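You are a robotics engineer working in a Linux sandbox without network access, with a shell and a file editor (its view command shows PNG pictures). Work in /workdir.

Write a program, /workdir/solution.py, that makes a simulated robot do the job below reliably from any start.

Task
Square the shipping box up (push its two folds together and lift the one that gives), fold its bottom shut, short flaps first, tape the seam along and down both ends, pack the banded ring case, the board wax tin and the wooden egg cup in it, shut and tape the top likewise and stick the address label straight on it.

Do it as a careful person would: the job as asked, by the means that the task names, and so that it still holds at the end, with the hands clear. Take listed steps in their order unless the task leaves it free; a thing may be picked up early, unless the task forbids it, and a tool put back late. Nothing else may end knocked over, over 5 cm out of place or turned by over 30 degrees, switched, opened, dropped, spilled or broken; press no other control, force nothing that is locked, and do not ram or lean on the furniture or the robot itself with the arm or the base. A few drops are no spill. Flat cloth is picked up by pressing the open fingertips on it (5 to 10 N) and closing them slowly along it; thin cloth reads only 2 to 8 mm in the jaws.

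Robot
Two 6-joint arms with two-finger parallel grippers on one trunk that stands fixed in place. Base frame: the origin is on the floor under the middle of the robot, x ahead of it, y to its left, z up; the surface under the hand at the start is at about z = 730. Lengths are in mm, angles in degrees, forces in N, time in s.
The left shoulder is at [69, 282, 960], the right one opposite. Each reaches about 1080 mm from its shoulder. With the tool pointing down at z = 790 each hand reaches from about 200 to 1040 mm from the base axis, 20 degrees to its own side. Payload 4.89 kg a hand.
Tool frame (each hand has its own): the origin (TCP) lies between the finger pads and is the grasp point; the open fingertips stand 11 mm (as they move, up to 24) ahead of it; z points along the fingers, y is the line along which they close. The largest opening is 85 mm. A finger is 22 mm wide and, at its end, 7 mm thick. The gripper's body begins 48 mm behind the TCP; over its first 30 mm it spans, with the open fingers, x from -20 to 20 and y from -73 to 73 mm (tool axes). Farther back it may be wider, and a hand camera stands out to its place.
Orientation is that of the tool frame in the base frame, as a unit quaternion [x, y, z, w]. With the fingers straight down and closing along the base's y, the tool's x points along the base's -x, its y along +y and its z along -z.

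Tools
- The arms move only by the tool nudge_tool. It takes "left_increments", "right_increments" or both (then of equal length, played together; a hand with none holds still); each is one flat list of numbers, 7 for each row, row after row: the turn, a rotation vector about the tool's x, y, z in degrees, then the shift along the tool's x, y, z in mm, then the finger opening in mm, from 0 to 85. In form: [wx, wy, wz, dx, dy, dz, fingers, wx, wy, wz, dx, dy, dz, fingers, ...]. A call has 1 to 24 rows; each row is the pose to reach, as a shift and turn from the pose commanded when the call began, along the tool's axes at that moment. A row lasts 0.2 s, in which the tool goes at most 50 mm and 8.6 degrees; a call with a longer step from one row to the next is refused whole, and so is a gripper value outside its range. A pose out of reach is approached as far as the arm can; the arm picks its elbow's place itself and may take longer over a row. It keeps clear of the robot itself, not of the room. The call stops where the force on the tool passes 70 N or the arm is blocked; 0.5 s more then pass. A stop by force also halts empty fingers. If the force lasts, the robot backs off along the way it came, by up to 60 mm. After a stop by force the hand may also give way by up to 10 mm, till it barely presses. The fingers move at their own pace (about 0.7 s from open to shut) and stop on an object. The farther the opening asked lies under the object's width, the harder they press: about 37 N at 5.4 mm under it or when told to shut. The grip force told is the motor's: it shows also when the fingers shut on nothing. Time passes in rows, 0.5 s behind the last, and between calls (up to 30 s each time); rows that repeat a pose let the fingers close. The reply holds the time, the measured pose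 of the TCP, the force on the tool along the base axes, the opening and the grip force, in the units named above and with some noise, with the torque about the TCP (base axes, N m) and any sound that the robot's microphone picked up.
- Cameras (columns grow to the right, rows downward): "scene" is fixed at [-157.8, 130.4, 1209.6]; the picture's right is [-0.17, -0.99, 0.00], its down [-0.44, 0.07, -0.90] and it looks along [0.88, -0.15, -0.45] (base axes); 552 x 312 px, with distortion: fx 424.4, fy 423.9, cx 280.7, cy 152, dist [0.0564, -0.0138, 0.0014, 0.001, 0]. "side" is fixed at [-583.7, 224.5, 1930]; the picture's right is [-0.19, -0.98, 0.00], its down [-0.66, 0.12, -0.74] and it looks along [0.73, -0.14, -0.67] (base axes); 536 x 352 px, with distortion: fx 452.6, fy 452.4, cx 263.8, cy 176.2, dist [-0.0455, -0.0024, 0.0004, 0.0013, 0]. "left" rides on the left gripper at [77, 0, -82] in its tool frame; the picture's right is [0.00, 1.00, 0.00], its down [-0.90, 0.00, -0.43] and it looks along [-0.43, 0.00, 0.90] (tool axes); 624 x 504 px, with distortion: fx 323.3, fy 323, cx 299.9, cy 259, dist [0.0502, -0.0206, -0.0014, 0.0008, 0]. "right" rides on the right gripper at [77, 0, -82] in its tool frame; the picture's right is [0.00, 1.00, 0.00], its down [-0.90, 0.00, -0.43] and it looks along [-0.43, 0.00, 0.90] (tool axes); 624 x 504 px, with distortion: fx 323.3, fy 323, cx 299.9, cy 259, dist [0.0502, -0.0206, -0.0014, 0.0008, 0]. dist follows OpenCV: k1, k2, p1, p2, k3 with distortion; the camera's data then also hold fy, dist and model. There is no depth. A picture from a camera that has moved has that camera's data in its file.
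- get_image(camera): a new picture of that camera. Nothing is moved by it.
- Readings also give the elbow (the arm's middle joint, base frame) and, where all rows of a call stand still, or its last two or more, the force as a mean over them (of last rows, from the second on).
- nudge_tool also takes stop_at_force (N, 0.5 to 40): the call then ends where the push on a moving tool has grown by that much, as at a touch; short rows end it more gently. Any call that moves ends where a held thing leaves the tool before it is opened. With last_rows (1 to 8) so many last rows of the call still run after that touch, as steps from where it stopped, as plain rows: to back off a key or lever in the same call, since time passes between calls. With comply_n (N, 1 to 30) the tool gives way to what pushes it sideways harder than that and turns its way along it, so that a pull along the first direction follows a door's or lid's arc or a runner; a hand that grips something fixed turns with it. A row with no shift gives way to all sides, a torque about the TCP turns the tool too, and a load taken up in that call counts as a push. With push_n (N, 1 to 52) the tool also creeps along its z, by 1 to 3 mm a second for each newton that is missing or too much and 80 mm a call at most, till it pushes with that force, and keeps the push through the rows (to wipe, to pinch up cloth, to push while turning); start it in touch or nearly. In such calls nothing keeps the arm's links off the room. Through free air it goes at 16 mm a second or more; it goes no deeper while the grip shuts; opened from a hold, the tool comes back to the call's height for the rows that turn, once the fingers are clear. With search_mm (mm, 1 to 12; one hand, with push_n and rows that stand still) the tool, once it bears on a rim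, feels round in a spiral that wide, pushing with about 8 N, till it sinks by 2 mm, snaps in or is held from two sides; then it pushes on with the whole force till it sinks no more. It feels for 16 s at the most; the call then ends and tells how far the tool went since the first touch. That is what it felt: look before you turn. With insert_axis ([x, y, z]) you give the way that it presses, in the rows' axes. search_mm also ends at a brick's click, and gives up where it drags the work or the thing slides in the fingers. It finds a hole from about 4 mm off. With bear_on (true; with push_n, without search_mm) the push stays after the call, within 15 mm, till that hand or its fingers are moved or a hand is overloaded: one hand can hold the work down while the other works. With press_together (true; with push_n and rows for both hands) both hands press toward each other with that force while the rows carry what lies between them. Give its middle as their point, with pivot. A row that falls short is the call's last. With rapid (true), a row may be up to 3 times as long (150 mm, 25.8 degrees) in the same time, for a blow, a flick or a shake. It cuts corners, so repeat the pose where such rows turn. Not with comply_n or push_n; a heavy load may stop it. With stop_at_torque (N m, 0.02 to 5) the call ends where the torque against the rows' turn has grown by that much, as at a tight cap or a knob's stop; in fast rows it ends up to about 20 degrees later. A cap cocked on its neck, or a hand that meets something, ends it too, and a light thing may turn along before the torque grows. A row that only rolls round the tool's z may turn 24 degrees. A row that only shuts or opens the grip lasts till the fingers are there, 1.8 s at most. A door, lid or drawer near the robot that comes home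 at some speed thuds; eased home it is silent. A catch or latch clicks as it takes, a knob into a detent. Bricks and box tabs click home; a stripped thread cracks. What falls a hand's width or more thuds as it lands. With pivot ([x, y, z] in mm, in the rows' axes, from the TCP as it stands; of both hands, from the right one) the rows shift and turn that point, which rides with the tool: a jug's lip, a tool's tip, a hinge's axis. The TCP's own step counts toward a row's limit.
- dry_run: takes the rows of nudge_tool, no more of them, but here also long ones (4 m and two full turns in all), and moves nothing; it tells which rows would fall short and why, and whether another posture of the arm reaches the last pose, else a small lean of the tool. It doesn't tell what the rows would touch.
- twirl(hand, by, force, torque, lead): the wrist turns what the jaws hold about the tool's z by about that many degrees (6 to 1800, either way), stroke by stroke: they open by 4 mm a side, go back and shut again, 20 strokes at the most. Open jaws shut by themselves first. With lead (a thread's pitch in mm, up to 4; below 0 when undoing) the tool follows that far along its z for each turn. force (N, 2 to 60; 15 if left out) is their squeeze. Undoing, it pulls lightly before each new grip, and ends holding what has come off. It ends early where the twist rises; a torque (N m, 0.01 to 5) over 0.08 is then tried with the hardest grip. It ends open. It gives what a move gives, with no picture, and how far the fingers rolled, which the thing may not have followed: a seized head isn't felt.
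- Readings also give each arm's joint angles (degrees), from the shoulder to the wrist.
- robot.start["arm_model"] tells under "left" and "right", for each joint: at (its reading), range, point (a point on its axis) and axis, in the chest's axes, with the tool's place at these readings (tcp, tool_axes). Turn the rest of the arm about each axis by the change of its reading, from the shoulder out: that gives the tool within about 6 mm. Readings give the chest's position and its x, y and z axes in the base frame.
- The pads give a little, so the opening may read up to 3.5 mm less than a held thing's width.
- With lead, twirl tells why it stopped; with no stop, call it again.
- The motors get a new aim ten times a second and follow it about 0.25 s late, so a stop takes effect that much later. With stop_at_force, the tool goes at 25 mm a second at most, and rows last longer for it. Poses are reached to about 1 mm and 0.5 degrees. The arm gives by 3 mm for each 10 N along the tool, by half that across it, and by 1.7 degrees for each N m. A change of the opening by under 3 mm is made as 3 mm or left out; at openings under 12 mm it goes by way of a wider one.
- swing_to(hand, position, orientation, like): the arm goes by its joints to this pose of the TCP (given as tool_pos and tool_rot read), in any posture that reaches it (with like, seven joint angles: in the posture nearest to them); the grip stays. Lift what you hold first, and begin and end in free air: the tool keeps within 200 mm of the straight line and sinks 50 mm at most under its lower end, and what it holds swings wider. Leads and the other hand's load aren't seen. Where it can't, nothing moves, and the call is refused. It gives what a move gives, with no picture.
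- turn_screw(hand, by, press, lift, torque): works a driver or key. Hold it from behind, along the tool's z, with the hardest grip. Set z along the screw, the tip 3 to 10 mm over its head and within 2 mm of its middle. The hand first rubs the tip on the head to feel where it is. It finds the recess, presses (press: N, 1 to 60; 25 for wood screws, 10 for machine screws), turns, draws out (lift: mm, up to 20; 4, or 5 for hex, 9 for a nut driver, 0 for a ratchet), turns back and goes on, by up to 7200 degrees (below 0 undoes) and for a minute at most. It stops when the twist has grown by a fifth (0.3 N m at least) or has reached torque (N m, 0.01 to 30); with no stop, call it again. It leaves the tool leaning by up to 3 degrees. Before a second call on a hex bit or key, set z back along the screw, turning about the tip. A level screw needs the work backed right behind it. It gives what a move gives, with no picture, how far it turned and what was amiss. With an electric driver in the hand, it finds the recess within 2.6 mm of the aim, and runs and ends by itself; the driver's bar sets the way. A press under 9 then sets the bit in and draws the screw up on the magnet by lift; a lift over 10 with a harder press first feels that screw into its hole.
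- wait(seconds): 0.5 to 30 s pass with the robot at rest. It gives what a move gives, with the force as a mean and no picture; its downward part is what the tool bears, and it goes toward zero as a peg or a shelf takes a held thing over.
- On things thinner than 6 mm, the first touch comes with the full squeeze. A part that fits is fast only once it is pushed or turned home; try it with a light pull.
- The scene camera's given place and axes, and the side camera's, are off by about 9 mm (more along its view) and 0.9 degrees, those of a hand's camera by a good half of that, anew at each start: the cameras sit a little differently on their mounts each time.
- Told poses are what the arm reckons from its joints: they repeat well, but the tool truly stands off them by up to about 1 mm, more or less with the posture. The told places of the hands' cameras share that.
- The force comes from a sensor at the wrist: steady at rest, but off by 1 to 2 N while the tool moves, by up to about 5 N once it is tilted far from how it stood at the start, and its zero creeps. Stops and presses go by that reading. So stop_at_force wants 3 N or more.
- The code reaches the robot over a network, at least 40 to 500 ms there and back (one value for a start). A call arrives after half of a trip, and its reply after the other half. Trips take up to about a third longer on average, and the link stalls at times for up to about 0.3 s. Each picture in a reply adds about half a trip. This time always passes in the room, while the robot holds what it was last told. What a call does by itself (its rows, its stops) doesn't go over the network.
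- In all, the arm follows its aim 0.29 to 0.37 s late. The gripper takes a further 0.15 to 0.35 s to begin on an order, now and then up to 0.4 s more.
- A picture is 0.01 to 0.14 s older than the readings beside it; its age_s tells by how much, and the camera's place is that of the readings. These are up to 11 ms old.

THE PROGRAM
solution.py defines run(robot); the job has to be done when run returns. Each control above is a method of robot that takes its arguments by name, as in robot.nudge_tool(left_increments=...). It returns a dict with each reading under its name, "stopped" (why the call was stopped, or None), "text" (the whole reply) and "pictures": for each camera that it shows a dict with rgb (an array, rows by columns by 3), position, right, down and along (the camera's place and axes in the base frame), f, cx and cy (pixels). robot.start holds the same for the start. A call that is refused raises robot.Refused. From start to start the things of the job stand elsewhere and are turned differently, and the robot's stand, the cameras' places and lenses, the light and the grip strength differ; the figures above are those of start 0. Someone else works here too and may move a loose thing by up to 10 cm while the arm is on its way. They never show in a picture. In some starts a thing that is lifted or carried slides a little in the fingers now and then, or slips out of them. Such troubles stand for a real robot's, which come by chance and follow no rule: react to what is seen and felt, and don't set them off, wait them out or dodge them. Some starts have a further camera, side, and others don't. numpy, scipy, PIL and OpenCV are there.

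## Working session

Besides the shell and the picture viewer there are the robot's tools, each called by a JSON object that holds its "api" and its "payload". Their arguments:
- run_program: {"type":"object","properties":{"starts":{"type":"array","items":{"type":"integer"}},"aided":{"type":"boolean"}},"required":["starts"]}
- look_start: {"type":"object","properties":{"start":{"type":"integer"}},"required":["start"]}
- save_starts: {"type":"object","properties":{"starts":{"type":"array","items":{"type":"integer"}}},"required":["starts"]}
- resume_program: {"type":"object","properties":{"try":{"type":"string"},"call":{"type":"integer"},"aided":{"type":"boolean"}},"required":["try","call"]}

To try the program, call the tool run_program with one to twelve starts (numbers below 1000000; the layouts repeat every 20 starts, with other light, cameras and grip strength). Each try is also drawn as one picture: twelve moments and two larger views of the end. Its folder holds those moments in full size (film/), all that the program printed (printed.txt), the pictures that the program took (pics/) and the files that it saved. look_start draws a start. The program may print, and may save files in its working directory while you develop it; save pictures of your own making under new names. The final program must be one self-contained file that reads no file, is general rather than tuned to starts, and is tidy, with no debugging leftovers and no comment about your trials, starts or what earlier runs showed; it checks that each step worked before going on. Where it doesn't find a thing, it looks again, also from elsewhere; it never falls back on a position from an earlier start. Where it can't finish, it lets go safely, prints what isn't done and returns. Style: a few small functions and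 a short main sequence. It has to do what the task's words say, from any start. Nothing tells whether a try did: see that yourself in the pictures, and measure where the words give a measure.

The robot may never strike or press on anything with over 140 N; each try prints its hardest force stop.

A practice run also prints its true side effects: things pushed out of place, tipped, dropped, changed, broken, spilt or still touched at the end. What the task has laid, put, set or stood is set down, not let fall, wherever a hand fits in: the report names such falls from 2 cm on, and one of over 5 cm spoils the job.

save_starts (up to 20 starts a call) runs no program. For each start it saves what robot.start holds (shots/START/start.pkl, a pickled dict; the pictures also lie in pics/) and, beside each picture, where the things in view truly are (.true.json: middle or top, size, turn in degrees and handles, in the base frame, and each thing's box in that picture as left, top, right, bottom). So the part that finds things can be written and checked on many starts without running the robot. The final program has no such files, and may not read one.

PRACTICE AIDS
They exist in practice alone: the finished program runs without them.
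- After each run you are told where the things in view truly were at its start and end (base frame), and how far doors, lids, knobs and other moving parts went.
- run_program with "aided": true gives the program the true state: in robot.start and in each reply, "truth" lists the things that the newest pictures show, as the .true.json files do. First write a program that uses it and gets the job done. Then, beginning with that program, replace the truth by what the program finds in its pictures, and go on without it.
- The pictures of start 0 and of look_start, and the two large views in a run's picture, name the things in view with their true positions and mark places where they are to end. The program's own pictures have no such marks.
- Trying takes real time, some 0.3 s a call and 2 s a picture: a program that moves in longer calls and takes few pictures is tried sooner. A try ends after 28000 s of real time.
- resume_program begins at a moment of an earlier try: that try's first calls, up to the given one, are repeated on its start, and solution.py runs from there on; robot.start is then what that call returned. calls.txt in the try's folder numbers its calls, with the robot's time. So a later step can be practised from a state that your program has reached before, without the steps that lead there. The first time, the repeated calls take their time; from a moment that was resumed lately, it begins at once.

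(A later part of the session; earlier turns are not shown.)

```bash
cd /workdir && cat dev/p2.py
```

```text
# ---------------------------------------------------------------- vision

def oblong(x0, x1, y0, y1):
    return np.array([x0 + 1j * y0, x1 + 1j * y0, x1 + 1j * y1, x0 + 1j * y1, x0 + 1j * y0])


def ring(radius, centre=0j):
    return centre + radius * np.exp(2j * np.pi * np.arange(33) / 32)


# How well logarithmic colours match, from 0 to 1 once clipped.
TINTS = {
    "green": lambda r, g, b: (2 * g - r - b) / 0.08,
    "brown": lambda r, g, b: np.minimum((r - b - 0.1) / 0.15, (0.45 - r + g) / 0.1),
    "red": lambda r, g, b: (r - g - 0.12) / 0.15,
    "pale": lambda r, g, b: np.minimum((g - 4.4) / 0.4, (0.45 - r + b) / 0.15),
}

# Per shape: the outline's height in the thing's frame, how far to search in degrees,
# the tint inside its first line, and the lines as complex numbers.
SHAPES = {
    "bench": (0, 20, "green", [np.array([-400 + 250j, -400, 400, 400 + 250j])]),
    "flat box": (11, 180, "brown", [np.array([-157 - 108.5j, -30 - 108.5j, -30 - 112j, 158 - 112j, 158 + 112j, -30 + 112j,
                                              -30 + 108.5j, -157 + 108.5j, -157 - 108.5j]),
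                                    *[oblong(-32.5, -28, y, y + 62) for y in (-107, 45)] * 2]),
    "lying box": (68, 30, "brown", [oblong(-94, 94, -112, 112)]),
    "lowest flap": (-63, 0, "brown", [np.array([-93 - 75j, -93 - 112j, 93 - 112j, 93 - 75j])]),
    "open box": (110, 30, "brown", [oblong(-97, 97, -67, 67)]),
    "shut box": (47, 10, "brown", [oblong(-97, 97, -68.5, 68.5), np.array([-93, 93 + 0j])]),
    "ring case": (38, 90, "brown", [oblong(-12.5, 12.5, -25, 25), oblong(-38, 38, -25, 25)]),
    "wax tin": (29, 0, "pale", [ring(28)]),
    "egg cup": (41, 0, "red", [ring(23), ring(20.5)]),
    "label": (76, 50, "pale", [oblong(-80, 80, -31, 31)]),
    "tape gun": (55, 50, "red", [ring(37, 35 + 8.5j), ring(54, 35 + 8.5j), *[ring(12, 143.5 - 51.5j)] * 2]),
}
FOUND = 0.4
EYE = np.array([77.0, 0.0, -82.0])


def mount(offsets):
    T = shift(*offsets[:3])
    T[:3, :3] = Rotation.from_rotvec(offsets[3:], degrees=True).as_matrix()
    return T


class Shot:
    """A hand camera's picture; `offsets` is that camera's mounting error."""

    def __init__(self, picture, hand_pose, opening, offsets):
        self.rgb, self.offsets = picture["rgb"], offsets
        self.told = shift(*picture["position"])
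        self.told[:3, :3] = Rotation.from_matrix(np.column_stack([picture[k] for k in ("right", "down", "along")])).as_matrix()
        self.lens = np.array([[picture["f"], 0, picture["cx"]], [0, picture.get("fy", picture["f"]), picture["cy"]], [0, 0, 1]])
        self.dist = np.array(picture.get("dist", np.zeros(5)), float)
        self.clear = np.ones(self.rgb.shape[:2], np.float32)
        for s in (-1, 1):
            finger = [(x, s * y, z) for x in (-16, 16) for y, z in (
                (opening / 2 - 4, 3 + fingertips(opening)), (opening / 2 + 12, 3 + fingertips(opening)), (opening / 2 + 38, -22),
                (opening / 2 - 6, -30), (0, -48), (75, -48))]
            cv2.fillConvexPoly(self.clear, cv2.convexHull(self.pixels(apply(hand_pose, finger)).astype(np.int32)), 0)

    def pixels(self, points):
        p = apply(inv(self.told @ mount(self.offsets)), points)
        x, y = (np.clip(p[..., i] / np.maximum(p[..., 2], 1), -1.5, 1.5) for i in (0, 1))
        (k1, k2, p1, p2, k3), r = self.dist, x * x + y * y
        gain = 1 + r * (k1 + r * (k2 + r * k3))
        x, y = x * gain + 2 * p1 * x * y + p2 * (r + 2 * x * x), y * gain + 2 * p2 * x * y + p1 * (r + 2 * y * y)
        return np.stack([x, y], -1) * self.lens.diagonal()[:2] + self.lens[:2, 2]

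    def rays(self, pixels):
        xy = cv2.undistortPoints(np.float64(pixels)[:, None], self.lens, self.dist)[:, 0]
        rays = np.column_stack([xy, np.ones(len(xy))])
        return rays / np.linalg.norm(rays, axis=1, keepdims=True)

    def colours(self, frame, xs, ys):
        """Logarithmic colours on a grid in a frame's plane, and where the picture shows them."""
        x, y = np.meshgrid(xs, ys)
        uv = self.pixels(apply(frame, np.stack([x, y, 0 * x], -1))).astype(np.float32)
        rgb = cv2.remap(self.rgb, uv, None, cv2.INTER_LINEAR, borderMode=cv2.BORDER_REPLICATE)
        return np.log(rgb + np.float32(10)), cv2.remap(self.clear, uv, None, cv2.INTER_NEAREST)


def calibrate(shots):
    """Sets a camera's mounting error so that the rays to features that two pictures share meet."""
    sift, seen, pairs = cv2.SIFT_create(contrastThreshold=0.008), [], []
    for shot in shots:
        keys, marks = sift.detectAndCompute(cv2.cvtColor(shot.rgb, cv2.COLOR_RGB2GRAY), np.uint8(shot.clear))
        seen.append((shot.told, shot.rays(np.array([k.pt for k in keys]) - 0.25), marks))
    for (A, u, a), (B, v, b) in combinations(seen, 2):
        same = [m for m, other in cv2.BFMatcher().knnMatch(a, b, k=2) if m.distance < 0.8 * other.distance]
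        pairs.append((A, u[[m.queryIdx for m in same]], B, v[[m.trainIdx for m in same]]))

    def misses(offsets):
        result = [offsets * [0.06, 0.06, 0.06, 0.6, 0.6, 0.6]]
        for A, u, B, v in pairs:
            A, B = A @ mount(offsets), B @ mount(offsets)
            u, v, base = u @ A[:3, :3].T, v @ B[:3, :3].T, B[:3, 3] - A[:3, 3]
            normal = np.cross(u, v)
            spread = np.hypot(np.linalg.norm(np.cross(base, u), axis=1), np.linalg.norm(np.cross(base, v), axis=1))
            result.append(shots[0].lens[0, 0] * (normal @ base) / np.maximum(spread, 20))
        return np.concatenate(result)

    offsets = shots[0].offsets
    for scale in (4, 1.5, 0.5):
        offsets[:] = least_squares(misses, offsets, loss="arctan", f_scale=scale).x


def features(shots, frame, xs, ys, tint):
    """Edge directions (as doubled angles) and match of tint on a grid, as a mean over the pictures."""
    total, count = 0.0, 0.0
    for shot in shots:
        colours, clear = shot.colours(frame, xs, ys)
        colours = cv2.GaussianBlur(colours, None, 1.0)
        gx, gy = (cv2.Sobel(colours, -1, *d) / 8 for d in ((1, 0), (0, 1)))
        power = (gx * gx + gy * gy).mean(-1)
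        scale = power + 0.025 * np.sqrt(power) + 1e-9
        match = np.clip(TINTS[tint](*cv2.split(colours)), 0, 1)
        total = total + clear[..., None] * np.dstack([(gx * gx - gy * gy).mean(-1) / scale, 2 * (gx * gy).mean(-1) / scale, match - 1])
        count = count + clear[..., None]
    return total / np.maximum(count, 1)


def template(lines, yaw, grain, half):
    """What `features` should show of an outline turned by yaw."""
    lines = [line * np.exp(1j * np.radians(yaw)) / grain + half * (1 + 1j) for line in lines]
    edges = np.zeros((2 * half + 1,) * 2, complex)
    for a, b in (pair for line in lines for pair in zip(line, line[1:])):
        points = np.linspace(a, b, int(abs(b - a)) + 2)
        np.add.at(edges, (np.int32(points.imag + 0.5), np.int32(points.real + 0.5)), -(b - a) ** 2 / abs(b - a) / len(points))
    inside = cv2.fillPoly(np.zeros(edges.shape), [np.int32(np.column_stack([lines[0].real, lines[0].imag]) + 0.5)], 1)
    edges /= sum(np.abs(np.diff(line)).sum() for line in lines)
    return np.float32(np.dstack([edges.real, edges.imag, 0.4 * inside / inside.sum()]))


def match(name, shots, guess, reach):
    """The best pose for a shape within `reach` mm of a guess, and its score up to 1."""
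    height, swing, tint, lines = SHAPES[name]
    size = max(np.abs(line).max() for line in lines)
    grain = max(1.0, size / 200)
    xs, ys = (np.arange(-r - size - 20, r + size + 21, grain) for r in np.broadcast_to(reach, 2))
    field = features(shots, guess @ shift(z=height), xs, ys, tint)
    origin, yaw = np.array([xs[0], ys[0]]), 0.0
    for pool in (4, 2, 1)[0 if size > 100 else 1:]:
        half, step = int(size / grain / pool) + 2, np.degrees(grain * pool / size)
        view = cv2.resize(field, None, fx=1 / pool, fy=1 / pool, interpolation=cv2.INTER_AREA)
        scores = ((cv2.minMaxLoc(cv2.matchTemplate(view, template(lines, a, grain * pool, half), cv2.TM_CCORR))[1::2], a)
                  for a in yaw + step * np.arange(-(swing // step), swing // step + 1))
        (score, corner), yaw = max(scores)
        centre = (np.array(corner) + half + 0.5) * pool - 0.5
        position, swing = origin + centre * grain, min(swing, 2 * step)
        low = np.maximum(np.int32(centre) - (half + 3) * pool, 0)
        high = low + 2 * (half + 3) * pool + 1
        field, origin = field[low[1]:high[1], low[0]:high[0]], origin + low * grain
    return guess @ place(*position, 0, yaw), score


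def overhead(eye, side, lean=-14.0):
    """Tool pose that puts the hand's camera at a point, looking about straight down."""
    T = tool((0, 0, 0), lean, side)
    return shift(*(eye - apply(T, EYE))) @ T


class Bot(Arms):
    """The arms, their cameras, and where things were last seen."""

    def __init__(self, robot):
        super().__init__(robot)
        self.offsets = {h: np.zeros(6) for h in HANDS}
        self.places = {}

    def shot(self, hand):
        self.reply = self.robot.get_image(camera=hand)
        return Shot(self.reply["pictures"][hand], self.pose(hand), self.width(hand), self.offsets[hand])

    def look_down(self, hand, x, y, height=1130.0):
        """Brings a camera over a point, high above everything."""
        now = joints(hand, self.aim[hand])
        views = [raised(hand, overhead((x, y, height), side), 0) for side in range(0, 360, 20)]
        self.fly(opening=85, **{hand: max(views, key=lambda T: 10 * min(margin(hand, T), 10) - np.abs(joints(hand, T) - now).max()
                                          - np.linalg.norm(apply(T, EYE)[:2] - (x, y)))})

    def see(self, name, hand, guess, reach=110):
        """A shape's pose in a new picture, or None."""
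        pose, score = match(name, [self.shot(hand)], guess, reach)
        return pose if score > FOUND else None

    def locate(self, name, hand):
        """Finds a thing again: from where the hand is, from above its last place, or along the bench."""
        guess = self.places[name]
        pose = self.see(name, hand, guess)
        spots = [apply(self.places["bench"], (x, 180, 0))[:2] for x in (-260, 0, 260)]
        for x, y in [guess[:2, 3]] + sorted(spots, key=lambda p: np.linalg.norm(p - guess[:2, 3])):
            if pose is None:
                self.look_down(hand, x, y)
                pose = self.see(name, hand, place(x, y, guess[2, 3], yaw_of(guess)), 220)
        if pose is None:
            raise Trouble(f"the {name} was not found")
        self.places[name] = pose
        return pose
```

```bash
cd /workdir && cat dev/p3.py
```

```text
# ---------------------------------------------------------------- finding room

# Blocks that a thing fills in its frame: from x, to x, from y, to y, top.
BLOCKS = {
    "bench": [(-400, 400, 395, 600, 60), (-400, 400, 415, 600, 130), (-400, 400, 440, 600, 265)],
    "flat box": [(-160, 160, -112, 112, 11)],
    "open box": [(-99, 99, -69, 69, 112)],
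    "ring case": [(-38, 38, -25, 25, 37)],
    "wax tin": [(-26, 26, -26, 26, 28)],
    "egg cup": [(-22, 22, -22, 22, 40)],
    "label": [(-57, 62, -60, 60, 76), (-80, 80, -31, 31, 76)],
    "tape gun": [(-154, -20, -30, -9, 43), (-12, 82, -40, 57, 57), (82, 154, -63, -10, 57)],
}
WORK = shift(6, 106)      # on the bench: where the flat box is squared up
STATION = shift(-75, 98)  # on the bench: where the box is shut and packed


def gap(points, frame, blocks):
    """The least distance from points to blocks."""
    p = apply(inv(frame), points)
    return min(np.linalg.norm(np.maximum(0, np.maximum((x0, y0, -200) - p, p - (x1, y1, top))), axis=-1).min()
               for x0, x1, y0, y1, top in blocks)


def clearance(bot, points, apart_from):
    """The least distance from points to the things on the bench."""
    return min(gap(points, T, BLOCKS[name]) for name, T in bot.places.items() if name in BLOCKS and name != apart_from)


def hull(T, opening):
    """Points on the gripper and its camera."""
    side = np.linspace((opening / 2 + 8, fingertips(opening)), (opening / 2 + 12, -12), 3).tolist()
    side += np.linspace((opening / 2 + 35, -28), (62 + 0.12 * opening, -80), 3).tolist()
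    points = [(x, s * y, z) for x, s, (y, z) in product((-12, 0, 12), (-1, 1), side)]
    return apply(T, points + [(x, y, -86) for x, y in product((-58, 65, 98), (-20, 20))])


def work_room(bot, point):
    """How far a point is from the space that the box and the hands need before packing."""
    work, flat = bot.places["bench"] @ WORK, bot.places["flat box"]
    sweep = [shift(*s * (work - flat)[:3, 3]) @ flat for s in np.linspace(0, 1, 5)]
    return min(np.linalg.norm(point - work[:3, 3]) - 205,
               np.linalg.norm(point - (bot.places["bench"] @ STATION)[:3, 3]) - 150,
               gap(point, bot.places["tape gun"], [(-110, -20, -88, 49, 0)]),
               *(gap(point, T, BLOCKS["flat box"]) for T in sweep))


def survey(bot):
    """Calibrates the hand cameras and finds the bench and everything on it."""
    views = {"left": [((560, 130, 1130), 180, -8), ((580, 60, 1130), 100, -25), ((500, 140, 1130), 260, -25), ((440, 90, 1130), 170, 8)],
             "right": [((700, -230, 1130), 180, -5), ((710, -300, 1130), 100, -25), ((620, -90, 1130), 260, -25), ((560, -150, 1130), 200, 10)]}
    bot.rest(*HANDS)
    shots = []
    for hand in HANDS:
        for view in views[hand]:
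            bot.fly(**{hand: overhead(*view)})
            shots.append(bot.shot(hand))
        calibrate(shots[-len(views[hand]):])
        bot.rest(hand)
    bench, score = match("bench", shots, place(600, -200, TABLE, -45), 250)
    if score < 0.25:
        raise Trouble("the bench was not found")
    bot.places["bench"] = bench
    areas = {"flat box": (place(0, 200, 0), (250, 180)), "label": (place(-250, 300, 0, 90), 150),
             "tape gun": (place(280, 250, 0, 100), 140), **{name: (place(0, 210, 0), (380, 190)) for name in GOODS}}
    for name, (middle, reach) in areas.items():
        bot.places[name], score = match(name, shots, bench @ middle, reach)
        if score < FOUND:
            hand = "left" if bot.places[name][1, 3] > 0 else "right"
            bot.locate(name, hand)
            bot.rest(hand)


# ---------------------------------------------------------------- the goods

# Width in the jaws, height, radius, the hand that packs it, its lean, and the grip's pose in the box.
# The jaws go in along the box and tilted, as the gripper is as wide as the opening.
GOODS = {
    "ring case": (50, 37, 45, "right", -19, place(44, -7, 13.6, -50) @ turn("x", 13)),
    "wax tin": (56, 28, 28, "left", -20, place(-45, 27, 22.3, 117) @ turn("x", 13)),
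    "egg cup": (46, 40, 23, "left", -13, place(-24, -34, 5, -105)),
}


def other(hand):
    return HANDS[hand == "left"]


def best_grip(bot, name, packing):
    """The roomiest way to take a thing: its merit, the hand, the jaws' bearing and lean, and the width."""
    width, height, _, hand, lean, _ = GOODS[name]
    ways = [(side, width) for side in range(0, 360, 180 if name == "ring case" else 15)]
    if name == "ring case" and not packing:
        ways += [(90, 76), (270, 76)]
    grips = []
    for hand, lean, (side, width) in product([hand] if packing else HANDS, [lean] if packing else (-20, 0, 15), ways):
        T = bot.places[name] @ tool((0, 0, height - 12), lean, side, width)
        ease = min(margin(hand, T), margin(hand, shift(z=110) @ T))
        merit = min(clearance(bot, hull(T, min(85, width + 20)), name), 3 * ease, 15)
        grips.append((merit + min(ease, 60) / 30 - abs(joints(hand, T)[5]) / 100 - width / 20, hand, side, lean, width))
    return max(grips)


def pick(bot, name, packing):
    """Takes a thing up; returns the hand, the tool's pose relative to the thing's foot, and the width."""
    for _ in range(6):
        _, hand, side, lean, width = best_grip(bot, name, packing)
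        grip = tool((0, 0, GOODS[name][1] - 12), lean, 0, width)
        expected = bot.places[name]
        bot.rest(other(hand))
        bot.fly(opening=min(85, width + 20), **{hand: raised(hand, shift(z=150) @ expected @ turn("z", side) @ grip, 0)})
        found = bot.locate(name, hand)
        T = found @ turn("z", side) @ grip
        if max(apart(found, expected)) > 8 or apart(bot.aim[hand], T)[0] > 200:
            continue
        bot.move(**{hand: shift(z=50) @ T}, step=25)
        if not bot.move(**{hand: T}, step=6, touch=8):
            bot.move(**{hand: T}, opening=width - 4)
            if abs(bot.width(hand) - width + 1.5) < 2.2:
                bot.move(**{hand: shift(z=60) @ T}, step=12)
                return hand, grip, width
        bot.move(**{hand: bot.aim[hand]}, opening=min(85, width + 20))
    raise Trouble(f"the {name} could not be taken")


def put(bot, name, hand, T, width, height, depth):
    """Carries a thing to the tool pose T, feeling its way down the last `depth` mm; tells whether it got there."""
    bot.fly(height, step=30, **{hand: shift(z=depth) @ T})
    if abs(bot.width(hand) - width + 1.5) > 2.2:
        return False
    bot.move(**{hand: shift(z=-1) @ T}, step=5, touch=5)
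    if (bot.pose(hand) - T)[2, 3] > 25:
        raise Trouble(f"the {name} met something on its way down")
    bot.move(**{hand: bot.aim[hand]}, opening=min(85, width + 6))
    bot.move(**{hand: shift(z=depth) @ T}, step=10)
    return True


def park(bot, name):
    """Moves a thing to a free spot, where it is out of the way and easy to take."""
    bench, radius = bot.places["bench"], GOODS[name][2]
    hand, grip, width = pick(bot, name, packing=False)
    spots = [apply(bench, (x, y, 0)) for x in range(-385 + radius, 386 - radius, 15) for y in range(15 + radius, 380, 15)]
    spot = max(spots, key=lambda p: min(clearance(bot, p, name) - radius, work_room(bot, p) - radius + 25, 45)
               - apply(inv(bench), p) @ (0.02, 0.03, 0))
    T = max((place(*spot, yaw) @ grip for yaw in range(0, 360, 15)),
            key=lambda T: min(clearance(bot, hull(T, width + 10), name), 3 * margin(hand, T), 20) - apart(T, bot.aim[hand])[1] / 30)
    if put(bot, name, hand, T, width, 880, 35):
        bot.places[name] = T @ inv(grip) @ turn("z", 90 if width == 76 else 0)
    bot.move(**{hand: raised(hand, bot.aim[hand], 900)})
    bot.locate(name, hand)


def make_room(bot):
    """Moves goods that lie where the box will be worked on."""
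    for _ in range(7):
        names = [name for name in GOODS if work_room(bot, bot.places[name][:3, 3]) < GOODS[name][2] + 5]
        if not names:
            return
        park(bot, max(names, key=lambda name: best_grip(bot, name, False)[0]))
    raise Trouble("no room could be made for the box")


def inside(bot, name, hand):
    """Whether a thing lies at its place in the box."""
    box = bot.places["open box"]
    goal = box @ shift(z=-47) @ GOODS[name][5]
    bot.look_down(hand, *goal[:2, 3])
    return match(name, [bot.shot(hand)], place(*goal[:2, 3], TABLE + 7, yaw_of(goal)), 35)[1] > 0.25


def pack(bot):
    for name, (*_, hand, _, goal) in GOODS.items():
        for attempt in range(4):
            if best_grip(bot, name, True)[0] < 3:
                park(bot, name)
            bot.rest(other(hand))
            box = find_box(bot, "open box", hand)
            _, grip, width = pick(bot, name, packing=True)
            if put(bot, name, hand, box @ shift(z=-47) @ goal @ grip, width, 950, 165) and inside(bot, name, hand):
                del bot.places[name]
                break
            bot.locate(name, hand)
        else:
            raise Trouble(f"the {name} did not get into the box")


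# ---------------------------------------------------------------- setting the box up

def drag_flat(bot, flat, goal):
    """Slides the flat box under the right hand's fingertips."""
    T = tool(flat[:3, 3] + (0, 0, 11), 0, 180, 85)
    bot.fly(opening=85, right=shift(z=25) @ T)
    bot.move(right=shift(z=-5) @ T, step=5)
    T = shift(*1.06 * (goal - flat)[:3, 3]) @ T
    bot.move(right=[shift(z=-5) @ T, shift(z=30) @ T], step=10)


def turn_flat(bot, flat, angle):
    """Turns the flat box between the fingertips, by as much of the angle as the arms can go."""
    first, last = (-140, -30) if angle > 0 else (-30, -140)
    quarter = min(range(0, 360, 90), key=lambda a: np.sign(angle) * (yaw_of(flat) + a - first) % 360)
    frame, half = flat @ turn("z", quarter), 111 if quarter % 180 else 159
    angle = np.sign(angle) * min(abs(angle), abs(last - yaw_of(frame)))
    beside = lambda off, z: tool((half + off, 0, z), 0, 0, 85, edge=-11)
    bot.fly(opening=85, **ends(frame, beside(10, 40)))
    bot.move(step=6, **ends(frame, beside(10, 3), beside(1.5, 3)))
    frames = [frame @ turn("z", a) for a in np.linspace(0, angle, 12)]
    bot.move(step=12, swing=5, **{h: [ends(F, beside(1.5, 3))[h][0] for F in frames] for h in HANDS})
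    bot.move(step=12, **ends(frames[-1], beside(10, 3), beside(10, 40)))


def align_flat(bot):
    """Brings the flat box to the work place, its bottom flaps toward the bench's edge."""
    goal = bot.places["bench"] @ WORK
    for _ in range(10):
        bot.rest("left")
        bot.look_down("right", *bot.places["flat box"][:2, 3])
        flat = bot.locate("flat box", "right")
        make_room(bot)
        bot.rest("left")
        angle = wrap(yaw_of(goal) - yaw_of(flat))
        if apart(flat, goal)[0] > 12:
            drag_flat(bot, flat, goal)
            bot.places["flat box"] = place(*goal[:3, 3], yaw_of(flat))
        elif abs(angle) > 6:
            turn_flat(bot, flat, angle)
        else:
            return flat
    raise Trouble("the flat box could not be lined up")


def raise_fold(bot, flat, push):
    """Pushes the folds together, `push` mm further than they yield, and swings the right one up."""
    left = lambda x, z=2, lean=0: flat @ tool((x, 0, z), lean, 180, 40)
    right = lambda x, z: flat @ tool((x, 0, z), 0, 0, 40)
    bot.fly(opening=40, left=left(-180, 40), right=right(180, 40))
    bot.move(step=6, left=[left(-180), left(-174)], right=[right(180, 2.5), right(174, 2.5)])
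    arc = [(0, 1), (4, 0.9), (7, 0.64), (12, 0.36), (20, 0.18), (30, 0.09)]
    bot.move(step=2.5, left=[left(-174 + share * push / 2) for _, share in arc],
             right=[right(37 + 130 * cos(a) - share * push / 2, max(2.5, 130 * sin(a) - 3 - 0.2 * a)) for a, share in arc])
    bot.move(left=left(-173, 6, 22), swing=4)
    bot.move(step=8, right=[right(37 + 130 * cos(a), 130 * sin(a) - 15) for a in range(45, 96, 10)] + [right(75, 120), right(200, 90)])


def overfold(bot, flat, angle):
    """Holds the lowest flap down and folds the walls on past square, so that they spring back to it."""
    pin = lambda y, z: flat @ tool((-105, y, z), 60, -90, roll=180)
    wall = lambda a: flat @ tool((41 + 120 * cos(a) + 3 * sin(a), 0, 120 * sin(a) + 3 - 3 * cos(a)) if a >= 100
                                 else (45 + 130 * cos(a), 0, 130 * sin(a) - 10), 0, 0, 40)
    bot.fly(opening=0, left=[pin(-170, 100), pin(-150, 40), pin(-98, 20)])
    if not bot.move(left=pin(-98, -3), step=2, touch=5):
        raise Trouble("the lowest flap was not felt")
    bot.move(left=shift(z=-1) @ bot.aim["left"])
    bot.fly(opening=40, right=shift(z=20) @ flat @ shift(25) @ inv(flat) @ wall(35))
    way = [wall(a) for a in (*range(35, angle, 5), angle)]
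    bot.move(step=12, right=way + way[:6:-1])
    bot.move(step=12, left=[pin(-98, 15), pin(-170, 45)])


def find_box(bot, name, hand):
    """Finds the set-up box from above."""
    bot.look_down(hand, *bot.places[name][:2, 3], max(1130, bot.places[name][2, 3] + 360))
    return bot.locate(name, hand)


def lean_of_walls(bot, flat):
    """Finds the lying box and returns how many degrees its walls lack of being upright; None if it is still flat."""
    bot.rest("left")
    bot.fly(opening=85, right=overhead(apply(flat, (-50, -190, 400)), yaw_of(flat) + 90, -45))
    shots = [bot.shot("right")]
    floor, score = match("lowest flap", shots, flat @ shift(-65, 0, 66), 25)
    if score < FOUND:
        return None
    tops = [(*match("lying box", shots, floor @ shift(130 * sin(a), 0, 130 * cos(a) - 130), 14), a) for a in range(-12, 49, 12)]
    top, score, _ = max(tops, key=lambda t: t[1])
    if score < FOUND:
        return None
    bot.places["lying box"] = place(*(top + floor)[:2, 3] / 2, floor[2, 3], yaw_of(top))
    return np.degrees(np.arcsin((inv(floor) @ top)[0, 3] / 130))


def square_up(bot):
    for push in (22, 28, 32):
        flat, angle = align_flat(bot), 132
        raise_fold(bot, flat, push)
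        for _ in range(4):
            overfold(bot, flat, angle)
            lack = lean_of_walls(bot, flat)
            if lack is None:
                break
            if lack < 5:
                del bot.places["flat box"]
                return
            angle = min(160, angle + round(lack))
    raise Trouble("the box did not stay square")


def clamp(box, lean, *gaps, z=0.0):
    """Waypoints with the fingertips these gaps off the two end walls."""
    return ends(shift(z=z) @ box @ turn("x", lean), *(tool((98.5 + g, 0, 0), 26, 0, 50, edge=-11) for g in gaps))


def carry(bot, box, lean, way):
    """Takes the box between the hands, through the poses of the way, and lets go at the last."""
    bot.fly(opening=50, **clamp(box, lean, 30, z=90))
    bot.move(step=20, **clamp(box, lean, 30))
    loose = bot.feel("left") - bot.feel("right")
    for squeeze in (2, 4, 6):
        bot.move(step=6, **clamp(box, lean, -squeeze))
        if abs((bot.feel("left") - bot.feel("right") - loose) @ box[:3, 0]) > 10:
            break
    else:
        raise Trouble("the box was not felt between the hands")
    hold = {h: inv(box) @ bot.aim[h] for h in HANDS}
    bot.move(step=15, swing=6, **{h: [T @ hold[h] for T in way[:-1] + [shift(z=12) @ way[-1]]] for h in HANDS})
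    bot.move(step=4, **{h: way[-1] @ hold[h] for h in HANDS})
    bot.move(step=6, **{h: way[-1] @ inv(box) @ p[0] for h, p in clamp(box, lean, 30).items()})


def tip_over(bot, box, height):
    """Tips the box a quarter turn about its long axis, the near side going up; its middle ends at that height."""
    spot = place(*(bot.places["bench"] @ STATION)[:3, 3], -85)
    lifted = [spot @ shift(z=140) @ turn("x", -a) for a in (0, 30, 60, 90)]
    carry(bot, box, 55, [shift(z=25) @ box, *lifted, spot @ shift(z=height) @ turn("x", -90)])
    return spot @ shift(z=height)


def line_up(bot, box):
    """Sets the open box straight along the bench."""
    goal = bot.places["bench"] @ STATION @ shift(z=box[2, 3] - TABLE)
    carry(bot, box, 0, [shift(z=12) @ box, shift(z=2) @ goal])
    bot.rest("left")
    bot.places["open box"] = goal
    find_box(bot, "open box", "right")


def stand_bottom_up(bot):
    line_up(bot, tip_over(bot, bot.places.pop("lying box"), 111.5))


def turn_upright(bot):
    bot.places["lying box"] = tip_over(bot, bot.places.pop("shut box"), 68.5)
    line_up(bot, shift(z=-2) @ tip_over(bot, bot.places.pop("lying box"), 49))


# ---------------------------------------------------------------- flaps

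def flap_point(hinge, angle, radius, off):
    """A point off the outer face of a flap folded in by an angle, as its distance from the middle and its height."""
    return hinge[0] - radius * sin(angle) + off * cos(angle), hinge[1] + radius * cos(angle) + off * sin(angle)


def fold_short_flaps(bot, box):
    """Creases both short flaps well past level, then centres the box again."""
    def finger(angle, off=0):
        x, z = flap_point((97, 42), angle, 42, off + 1.5 + 11 * abs(cos(angle + 35)))
        return tool((x, 0, z), 35)

    bot.fly(opening=0, **ends(box, finger(0, 25)))
    bot.move(step=8, **ends(box, *map(finger, (*range(0, 129, 8), *range(110, 29, -20))), finger(0, 25)))
    bot.move(opening=50, **clamp(box, 0, 25))
    bot.move(step=6, **clamp(box, 0, -2, -2, 25))


def fold_long_flaps(bot, box):
    """Folds the long flaps over the short ones and leaves the left hand holding both down."""
    def near(angle, z):
        y, height = flap_point((67, 45.5), angle, np.interp(angle, (20, 55, 90), (65, 64, 48)),
                               1.5 + 11 * max(0, -cos(angle + min(35, 12 + 0.46 * angle))))
        return box @ tool((-45, y, height + z), min(35, 12 + 0.46 * angle), 90)

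    def far(angle, off=0):
        y, z = flap_point((67, 45.5), angle, 40, off + 1.5)
        return box @ tool((45, 25 - y, z), 15, 0, 50, edge=11)

    over_short = lambda z: box @ tool((0, -32, z), 5, -90, 85)
    bot.opening["left"] = 85
    bot.fly(box[2, 3] + 165, left=over_short(170), right=near(0, 40))
    bot.move(opening=0, right=near(0, 10))
    if not bot.move(right=near(0, -10), step=2, touch=4):
        raise Trouble("the edge of the long flap was not felt")
    bot.move(right=shift(z=-3) @ bot.aim["right"])
    bot.move(left=over_short(80), step=20)
    bot.move(left=over_short(18), step=8)
    bot.move(right=[near(a, np.interp(a, (0, 30, 65, 90), (-4, -2.5, -2.5, -5))) for a in range(0, 91, 5)], step=6)
    bot.move(left=over_short(150), step=15)
    bot.move(left=shift(z=70) @ far(0, 15), opening=50)
    bot.move(left=far(0, 15), step=15)
    free = bot.feel("left")
    bot.move(left=[far(a) for a in range(0, 91, 5)] + [shift(z=-11) @ far(90)], step=6)
    if not 10 < (bot.feel("left") - free)[2] < 40:
        raise Trouble("the long flaps were not felt to lie flat")
    bot.move(right=[shift(z=15) @ bot.aim["right"], box @ shift(-60, 100, 100) @ inv(box) @ bot.aim["right"]], step=15)


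# ---------------------------------------------------------------- tape

GUN_GRIP = tool((-50, -19.5, 30), 50, 180, roll=180) @ shift(z=fingertips(0))
# The tool's pose relative to the roller's middle, with the gun upright and travelling along x.
ROLLER_GRIP = np.array([[0, -1, 0, 0], [0, 0, 1, 0], [-1, 0, 0, 0], [0, 0, 0, 1.0]]) @ shift(-141.5, 50.5, -27) @ GUN_GRIP


def take_gun(bot):
    for _ in range(5):
        expected = bot.places["tape gun"]
        bot.fly(opening=50, right=raised("right", shift(z=130) @ expected @ GUN_GRIP, 0))
        T = bot.locate("tape gun", "right") @ GUN_GRIP
        if max(apart(bot.places["tape gun"], expected)) > 8 or apart(bot.aim["right"], T)[0] > 180:
            continue
        bot.move(right=shift(z=45) @ T, step=25)
        if not bot.move(right=T, step=6, touch=10):
            bot.move(right=T, opening=0)
            if 19 < bot.width("right") < 27:
                bot.move(right=shift(z=100) @ T, step=15)
                return
        bot.move(right=bot.aim["right"], opening=50)
    raise Trouble("the tape gun could not be taken")


def return_gun(bot):
    T = bot.places["tape gun"] @ GUN_GRIP
    bot.fly(step=25, right=[raised("right", shift(z=120) @ T, 0), shift(z=25) @ T])
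    bot.move(right=T, step=4, touch=8)
    bot.move(right=bot.aim["right"], opening=50)
    bot.move(right=shift(z=80) @ T, step=20)


class Roller:
    """Guides the gun's roller round the box; a place is (x, z, lean of the gun, lean of the face's normal)."""

    def __init__(self, bot, box, skew):
        self.bot, self.box, self.skew, self.grip, self.out, self.zero = bot, box, skew, ROLLER_GRIP, 0.0, np.zeros(3)

    def pose(self, x, z, lean, normal, force=0.0):
        """The tool pose that presses with a force, allowing for the give of the arm and the grip."""
        push = force * np.array([sin(normal - 7), cos(normal - 7)])
        along, across = np.array([sin(lean - 9), cos(lean - 9)]), np.array([cos(lean - 9), -sin(lean - 9)])
        dx, dz = self.out * np.array([sin(normal), cos(normal)]) - 0.4 * (push @ along) * along - 1.6 * (push @ across) * across
        return self.box @ shift(x, 0, z) @ turn("z", self.skew * abs(sin(normal))) @ shift(dx, -3, dz) @ turn("y", lean) @ self.grip

    def roll(self, force, *places, step=4.0):
        self.bot.move(right=[self.pose(*p, force) for p in places], step=step, swing=4)

    def land(self, force, x, z, lean, normal):
        """Comes down on a face until the force is felt; returns the tool's pose in the box's frame."""
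        give = 0.4 + 1.2 * sin(normal - lean + 9) ** 2
        for wanted in [3.0] + [force] * 6:
            self.roll(wanted, (x, z, lean, normal), step=3)
            excess = (self.bot.feel("right") - self.zero) @ self.box[:3, :3] @ (sin(normal), 0, cos(normal)) - wanted
            self.out += give * np.clip(excess, -6, 6)
            if wanted == force and abs(excess) < 1.2:
                return inv(self.box) @ self.bot.pose("right")
        raise Trouble("the roller did not find the box")


def lay_tape(bot, box, skew):
    """Rolls one strip up the first end, along the seam and down the other end, and cuts it off."""
    roller = Roller(bot, box, skew)
    aside = lambda z: box @ tool((0, -56, z), 40, -90, 85, edge=11)
    bot.fly(step=25, right=[roller.pose(-170, 90, -20, -90), roller.pose(-135, -12, -25, -90)])
    roller.zero = bot.feel("right")
    at_wall = roller.land(7, -110.5, -12, -25, -90)
    roller.roll(7, (-110.5, 42, -25, -90), *[(-97.5 + 13 * sin(a), 45 + 14 * cos(a), 5 + a / 3, a) for a in range(-90, -9, 10)])
    roller.out = 0.0
    on_top = roller.land(10, -94, 59, 8, 0)
    roller.roll(10, (-70, 59, 8, 0))
    bot.move(left=shift(z=10) @ bot.aim["left"], step=4)
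    bot.move(left=[shift(z=20) @ bot.aim["left"], aside(75)], opening=85, step=20)
    bot.move(left=aside(37), step=5)
    roller.roll(10, (20, 59, 8, 0), (94, 59, 30, 0), step=7)
    # The two touches tell how long the gun is in the hand and where the box stands along its length.
    roller.grip, roller.out = shift(z=(on_top @ inv(roller.grip))[2, 3] - 59) @ roller.grip, 0.0
    roller.box = box @ shift((at_wall @ inv(roller.grip))[0, 3] + 110.5)
    roller.roll(4, *[(97.5 + 13 * sin(a), 45.5 + 13.5 * cos(a), 30 + 0.37 * a, a) for a in range(10, 91, 10)])
    roller.land(7, 110.5, 41, 63, 90)
    roller.roll(7, (110.5, -12, 63, 90))
    roller.roll(0, (135, -12, 63, 90), (225, -12, 55, 90), step=7)
    bot.move(left=[aside(60), aside(90)], step=10)


def seal(bot, skew):
    """Shuts the upper end of the box and tapes it; the end walls stand `skew` degrees off square."""
    box = bot.places.pop("open box") @ turn("z", 180)
    fold_short_flaps(bot, box)
    fold_long_flaps(bot, box)
    bot.move(right=box @ tool((-150, 0, 150), 45, 180, 85, 180), opening=85)
    box = bot.see("shut box", "right", box, 20)
    if box is None:
        raise Trouble("the flaps do not look shut")
    take_gun(bot)
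    lay_tape(bot, box, skew)
    bot.move(left=box @ tool((170, -130, 110), 35, -60, 85), step=20)
    bot.rest("left")
    return_gun(bot)
    bot.fly(opening=85, right=box @ tool((-190, 0, 60), 60, 180, 85, 180))
    bot.shot("right")
    bot.fly(opening=85, left=box @ tool((190, 0, 60), 35, 0, 85))
    bot.shot("left")
    bot.rest("left")
    bot.places["shut box"] = box @ turn("z", 180)
    find_box(bot, "shut box", "right")


# ---------------------------------------------------------------- label

def peel_label(bot):
    tab = lambda x, z: bot.places["label"] @ tool((x, 0, 75 + z), 50, 180, 0, 90)
    bot.look_down("left", *apply(bot.places["label"], (-70, 0, 0))[:2])
    bot.locate("label", "left")
    bot.fly(opening=40, left=[tab(-140, 110), tab(-100, 32)])
    bot.move(left=tab(-64, 6), step=8)
    bot.move(left=tab(-64, 6), opening=0)
    bot.move(left=tab(-52, 35), step=3)
    bot.move(left=[tab(-26, 96), tab(-40, 190)], step=8)


def stick_label(bot):
    """Lays the label along the far top flap, clear of the tape, and presses it on."""
    top = find_box(bot, "shut box", "right") @ shift(0, 32, 47)
    bot.rest("right")
    peel_label(bot)
    held = lambda x, z: top @ tool((x, 0, z), 50, 180, 0, 90)
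    press = lambda x, z: top @ tool((x, 0, z), 15, 0, 36, edge=-11)
    bot.move(left=held(15, 170), step=20, swing=5)
    bot.move(left=[held(16, 135), held(16, 126)] + [held(80 - 144 * cos(a), 144 * sin(a)) for a in (52, 42, 32, 22, 12, 3)], step=5)
    bot.fly(opening=36, right=press(68, 30))
    bot.move(right=[press(x, z) for x in (68, 40, 12) for z in (10, -4, -4, -4, 10)][:-1], step=5)
    bot.move(left=held(-64, 7), opening=20)
    bot.move(left=held(-91, 16), step=3)
    bot.move(left=[held(-150, 100), held(-200, 200)], opening=85)
    bot.move(right=[press(12, 12)] + [press(x, z) for x in (-15, -42, -70) for z in (12, -4, -4, -4, 12)], step=6)
    bot.rest("left")
    bot.look_down("right", *top[:2, 3])
    label = bot.see("label", "right", top @ shift(z=-76), 30)
    if label is None or abs(wrap(yaw_of(label) - yaw_of(top))) > 6:
        raise Trouble("the label does not lie straight")


# ---------------------------------------------------------------- the job

def let_go(bot):
    """Sets down what the hands hold and takes them clear."""
    for hand in HANDS:
        try:
            bot.aim[hand] = bot.pose(hand)
            if bot.width(hand) > 15 and bot.opening[hand] < bot.width(hand) - 1:
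                bot.move(**{hand: shift(z=TABLE + 25 - bot.aim[hand][2, 3]) @ bot.aim[hand]}, step=5, touch=5)
                bot.move(**{hand: bot.aim[hand]}, opening=min(85, bot.width(hand) + 8))
            bot.move(**{hand: shift(z=40) @ bot.aim[hand]}, step=8)
            bot.rest(hand)
        except (Trouble, bot.robot.Refused) as trouble:
            print(f"The {hand} hand could not be taken clear: {trouble}")


STEPS = [
    ("find the things", survey),
    ("square the box up", square_up),
    ("stand it bottom up", stand_bottom_up),
    ("shut and tape its bottom", lambda bot: seal(bot, -2.7)),
    ("turn it upright", turn_upright),
    ("pack the goods", pack),
    ("shut and tape its top", lambda bot: seal(bot, 2.7)),
    ("stick the label on", stick_label),
]


def run(robot):
    bot = Bot(robot)
    for done, (_, step) in enumerate(STEPS):
        try:
            step(bot)
        except (Trouble, robot.Refused) as trouble:
            let_go(bot)
            print(f"Stopped: {trouble}. Not done: {', '.join(name for name, _ in STEPS[done:])}.")
            return
    bot.rest(*HANDS)
    print("The box is packed, taped and labelled.")
```

```bash
cd /workdir && cat dev/fake.py && cat dev/dbg.py dev/lay.py dev/mont.py dev/zoom.py; nproc
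```

```text
import sys,inspect,collections; sys.path.insert(0,'/workdir/dev')
from lay import things,roll
exec(''.join(open(f'/workdir/dev/p{i}.py').read() for i in (1,2,3)))
np.set_printoptions(precision=0,suppress=True,linewidth=220)
GUN={8:(979,-175,55),18:(886,-242,58),11:(944,-281,55),13:(911,-252,52),12:(925,-213,51),10:(1088,-213,56),16:(1050,-246,55),4:(970,-322,50),7:(1014,-206,56)}
def layout(i):
    d=things(i); W={}; W['bench']=place(*roll(i),-45)@shift(309,-544)
    for n,m in {'flat box':'shipping box','ring case':'banded ring case','wax tin':'board wax tin','egg cup':'wooden egg cup','label':'address label','tape gun':'red tape gun'}.items():
        if m in d: T=place(*d[m]['centre'][:2],730,d[m]['yaw'])
        elif n=='tape gun' and i in GUN: T=place(*GUN[i][:2],730,GUN[i][2])
        else: T=W['bench']@{'tape gun':place(280,235,0,100),'ring case':place(260,60,0,30),'wax tin':place(-300,80,0),'egg cup':place(-350,150,0),'label':place(-280,330,0,90)}[n]
        W[n]=T@shift(65) if n=='flat box' else T@turn('z',90) if n=='label' and m in d else place(*T[:3,3],yaw_of(W['bench'])) if n in('wax tin','egg cup') else T
    return W
def chain(h,T):
    q=joints(h,T); A=shift(60,-420,960)@turn('z',q[0])@turn('y',q[1]); B=A@shift(z=425)@turn('y',q[2]); C=B@shift(0,0,392); D=C@shift(0,134,0)
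    P=np.array([A[:3,3],B[:3,3],C[:3,3],D[:3,3]])*([1,-1,1] if h=='left' else 1)
    P=np.vstack([P,apply(T,[(0,0,-242),(0,0,-125)])])
    return np.vstack([np.linspace(a,b,n) for a,b,n in zip(P,P[1:],(8,10,4,3,4))])
class Fake:
    class Refused(Exception): pass
    def __init__(s,W):
        s.T={'left':tool((675,328,1057),0,180,85),'right':tool((624,-205,992),0,180,85)}; s.g={'left':85,'right':85}; s.W=W; s.start=s.rep(); s.log={}; s.t=0; s.n=0; s.bot=None
    def rep(s,stop=None):
        r={'stopped':stop,'pictures':{}}
        for h in HANDS: r.update({h+'_tool_pos':s.T[h][:3,3],h+'_tool_rot':Rotation.from_matrix(s.T[h][:3,:3]).as_quat(),h+'_gripper_width':max(s.g[h],23 if 'take_gun' in s.where() and s.g[h]==0 else 0)+(2.5 if s.g[h] in(46,52,42,72) else 0),h+'_wrist_force':[0,0,0]})
        return r
    def where(s): return [f.function for f in inspect.stack(0) if f.function not in ('rep','where','nudge_tool','play','move','run','<module>','<lambda>','one','note')]
    def wait(s,seconds): s.t+=1.2; s.n+=1; return s.rep()
    def note(s,w,k,v,extra=''):
        key=(w,k)
        if key not in s.log or v<s.log[key][0]: s.log[key]=(v,extra)
    def nudge_tool(s,stop_at_force=None,**kw):
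        R={k[:-11]:np.reshape(v,(-1,7)) for k,v in kw.items()}; base=dict(s.T); n=len(next(iter(R.values()))); s.t+=n*.2+.9; s.n+=1
        w=s.where(); tag='/'.join(x for x in w[:3][::-1])
        for i in range(n):
            for h,r in R.items():
                T=base[h]@mount(np.r_[r[i,3:6],r[i,:3]]); d,a=apart(T,s.T[h]); assert d<50 and a<8.6,(d,a,w)
                jump=np.abs(joints(h,T)-joints(h,s.T[h])).max(); s.note(tag,'jump'+h[0],-jump)
                s.T[h]=T; s.g[h]=r[i,6]; s.note(tag,'ik'+h[0],margin(h,T),joints(h,T))
                H=hull(T,s.g[h]); C=chain(h,T); s.note(tag,'tab'+h[0],min(H[:,2].min()+5,C[:,2].min()-45)-730)
                for nme,P in (s.bot.places if s.bot and 'label' in s.bot.places else s.W).items():
                    if nme in BLOCKS and nme not in('flat box','open box'): s.note(tag,nme+h[0],min(gap(H,P,BLOCKS[nme]),gap(C,P,BLOCKS[nme])-45))
                s.note(tag,'trunk'+h[0],np.hypot(C[12:,0],np.maximum(0,np.abs(C[12:,1])-100)).min()-45-130)
            A,B=chain('left',s.T['left']),chain('right',s.T['right']); s.note(tag,'arms',np.linalg.norm(A[:,None]-B,axis=-1).min()-85)
            if stop_at_force and ((w[0]=='overfold' and i==n-3) or (w[0]=='fold_long_flaps' and i==n//2)): return s.rep('force')
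        return s.rep()
calibrate=lambda s:None
Bot.shot=lambda s,h:None
def match(name,shots,guess,reach):
    if name in WORLD and (name=='flat box' or name not in FAKE.bot.places): return WORLD[name],.8
    return guess,.8-(0.01*abs(guess[2,3]-796) if name=='lying box' else 0)
_init=Bot.__init__
def init(s,r): _init(s,r); r.bot=s
Bot.__init__=init
cnt=[0]
def feel(s,h):
    w=s.robot.where()[1]; cnt[0]+=1; s.robot.wait(.5)
    if w=='carry': return s.pose(h)[:3,2]*-20*(np.linalg.norm(s.pose('left')[:3,3]-s.pose('right')[:3,3])<270)
    if w=='fold_long_flaps': return np.array([0,0,20.*(s.pose('left')[2,3]-BOXZ[0]<75)])
    return np.zeros(3)
Arms.feel=feel
BOXZ=[0]; _fl=fold_long_flaps
def fold_long_flaps_(bot,box): BOXZ[0]=box[2,3]; _fl(bot,box)
fold_long_flaps=fold_long_flaps_
def land(s,force,*p): s.roll(force,p); s.bot.robot.t+=5; return inv(s.box)@s.pose(*p)
Roller.land=land
_d,_t,_p=drag_flat,turn_flat,park
def drag_flat(b,f,g): _d(b,f,g); WORLD['flat box']=place(*g[:3,3],yaw_of(f)); EV.append('drag')
def turn_flat(b,f,a):
    mv=b.move; first=[]
    def m(**k):
        mv(**k); first.append(np.degrees(np.arctan2(*(b.aim['right']-b.aim['left'])[1::-1,3])))
    b.move=m; _t(b,f,a); del b.move; WORLD['flat box']=f@turn('z',first[-1]-first[1]); EV.append(f'turn{first[-1]-first[1]:.0f}')
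def park(b,n):
    g=best_grip(b,n,False); _p(b,n); EV.append(f"{n[-3:]}:{g[1][0]}{g[0]:.0f}/{g[4]}>{(inv(b.places['bench'])@b.places[n])[:2,3]}")
def one(i,W=None):
    global WORLD,FAKE,EV
    WORLD=W or layout(i); FAKE=Fake(dict(WORLD)); EV=[]; run(FAKE)
    print(i,f't={FAKE.t:.0f} calls={FAKE.n}',*EV); return FAKE.log
if __name__=='__main__':
    from multiprocessing import Pool
    ids=[int(a) for a in sys.argv[1:]] or range(20)
    with Pool(2) as p: logs=p.map(one,ids,1)
    bad=collections.defaultdict(list)
    for i,L in zip(ids,logs):
        for (w,k),(v,e) in L.items():
            lim={'ik':0,'ju':-25,'ta':3,'ar':25,'tr':20}.get(k[:2],6) if not k.startswith('tape') else 6
            if v<lim: bad[w,k].append((v,i,e))
    for (w,k),v in bad.items():
        m=min(v,key=lambda x:x[0]); print(f'{w:50s}{k:11s} n={len(v)} worst {m[0]:.0f} @{m[1]} {m[2]}',[x[1] for x in v][:8])
np.set_printoptions(precision=1, suppress=True, linewidth=200)
def truth(rep):
    return {t['name']:t for t in (rep['truth']['things'] if isinstance(rep['truth'],dict) else rep['truth'])}
def parts(robot,cam='scene',tag=''):
    t=truth(robot.get_image(camera=cam))
    s=' '.join(f"{''.join(w[0] for w in n.split()[2:])}={v['now']:.0f}" for n,v in sorted(t.items()) if 'now' in v and (abs(v['now'])>0.5))
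    b=t.get('shipping box')
    print(tag,'T',s,(b['centre'],b['yaw'],b['tilt']) if b else '')
    return t
def rep(arms,tag,B=np.eye(4),cam='scene'):
    arms.rest()
    s=f"{tag} L{arms.force('left')@B[:3,:3]} R{arms.force('right')@B[:3,:3]}"
    if cam: return parts(arms.robot,cam,s)
    print(s)
EYE=np.eye(4); EYE[:3,:3]=np.array([[0,1,0],[-.9027,0,-.4302],[-.4302,0,.9027]]).T; EYE[:3,3]=77,0,-82
def dview(h,eye,target):
    z=unit(np.array(target,float)-eye); x=unit(np.cross([0,0,-1.],z)); T=shift(*eye); T[:3,:3]=np.column_stack([x,np.cross(z,x),z])
    def ok(V):
        q=joints(h,V); return min(min(np.min(q-LIMITS[:,0]),np.min(LIMITS[:,1]-q),q[4]),30)
    V=max([T@turn('z',r)@inv(EYE) for r in (0,180,90,-90)],key=ok); print('view',joints(h,V),V[:3,3]); return V
import sys; sys.path.insert(0,'/workdir/dev')
from cam import *
import glob
np.set_printoptions(precision=0,suppress=True)
E1=np.array([.7071,-.7071,0]);E2=np.array([.7071,.7071,0])
def things(i):
    d={}
    for f in glob.glob(f'/workdir/shots/{i}/pics/*.true.json'):
        for t in json.load(open(f))['things']: d[t['name']]=t
    return d
def roll(i):
    d=things(i)
    return np.array(d['wrapping paper roll']['centre'][:2]+[730.]) if 'wrapping paper roll' in d else np.array([796,399,730.])
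if __name__=='__main__':
    out=[]
    for i in range(20):
        d=things(i); o=roll(i)
        s=f'{i} roll {o[:2]} '
        for n in ('shipping box','banded ring case','board wax tin','wooden egg cup','label feeder','red tape gun','packing leaflet'):
            if n in d:
                p=np.array(d[n]['centre'])-o
                if n=='shipping box': a=np.radians(d[n]['yaw']); p=p+65*np.array([np.cos(a),np.sin(a),0])
                s+=f" {n.split()[-1]} {p@E1:.0f},{p@E2:.0f},{d[n]['yaw']+45:.0f}"
        print(s)
    for i in (1,2,4,12,13,18):
        c=loadpic(f'/workdir/shots/{i}/pics/000_{"scene" if i!=18 else "right"}.png')
        out.append(grid(ortho(c,roll(i),E1,E2,(-150,850),(-600,150),0.62),(-150,850),(-600,150),0.62,100))
    cv2.imwrite('/workdir/tmp/a.png',np.vstack([np.hstack(out[:3]),np.hstack(out[3:])]))
import sys, cv2, numpy as np
def mont(files, out, cols, scale=1.0, labels=None):
    ims=[cv2.imread(f) if isinstance(f,str) else f for f in files]
    ims=[cv2.resize(i,None,fx=scale,fy=scale,interpolation=cv2.INTER_CUBIC if scale>1 else cv2.INTER_AREA) for i in ims]
    h=max(i.shape[0] for i in ims); w=max(i.shape[1] for i in ims)
    rows=(len(ims)+cols-1)//cols
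    M=np.zeros((rows*h,cols*w,3),np.uint8)
    for k,i in enumerate(ims):
        r,c=divmod(k,cols)
        M[r*h:r*h+i.shape[0],c*w:c*w+i.shape[1]]=i
        t=labels[k] if labels else (files[k][-24:] if isinstance(files[k],str) else str(k))
        cv2.putText(M,t,(c*w+3,r*h+14),0,0.45,(0,0,0),3);cv2.putText(M,t,(c*w+3,r*h+14),0,0.45,(0,255,255),1)
    cv2.imwrite(out,M)
if __name__=='__main__':
    mont(sys.argv[4:],sys.argv[1],int(sys.argv[2]),float(sys.argv[3]))
import cv2,numpy as np,sys
out,cols,sc,x0,y0,x1,y1=sys.argv[1],int(sys.argv[2]),float(sys.argv[3]),*map(int,sys.argv[4:8])
ims=[]
for f in sys.argv[8:]:
    im=cv2.resize(cv2.imread(f)[y0:y1,x0:x1],None,fx=sc,fy=sc,interpolation=cv2.INTER_CUBIC)
    cv2.putText(im,f.split('/')[-1][:-4],(2,12),0,.45,(0,255,255),1); ims.append(im)
while len(ims)%cols: ims.append(0*ims[0])
cv2.imwrite(out,np.vstack([np.hstack(ims[i:i+cols]) for i in range(0,len(ims),cols)]))
2
```

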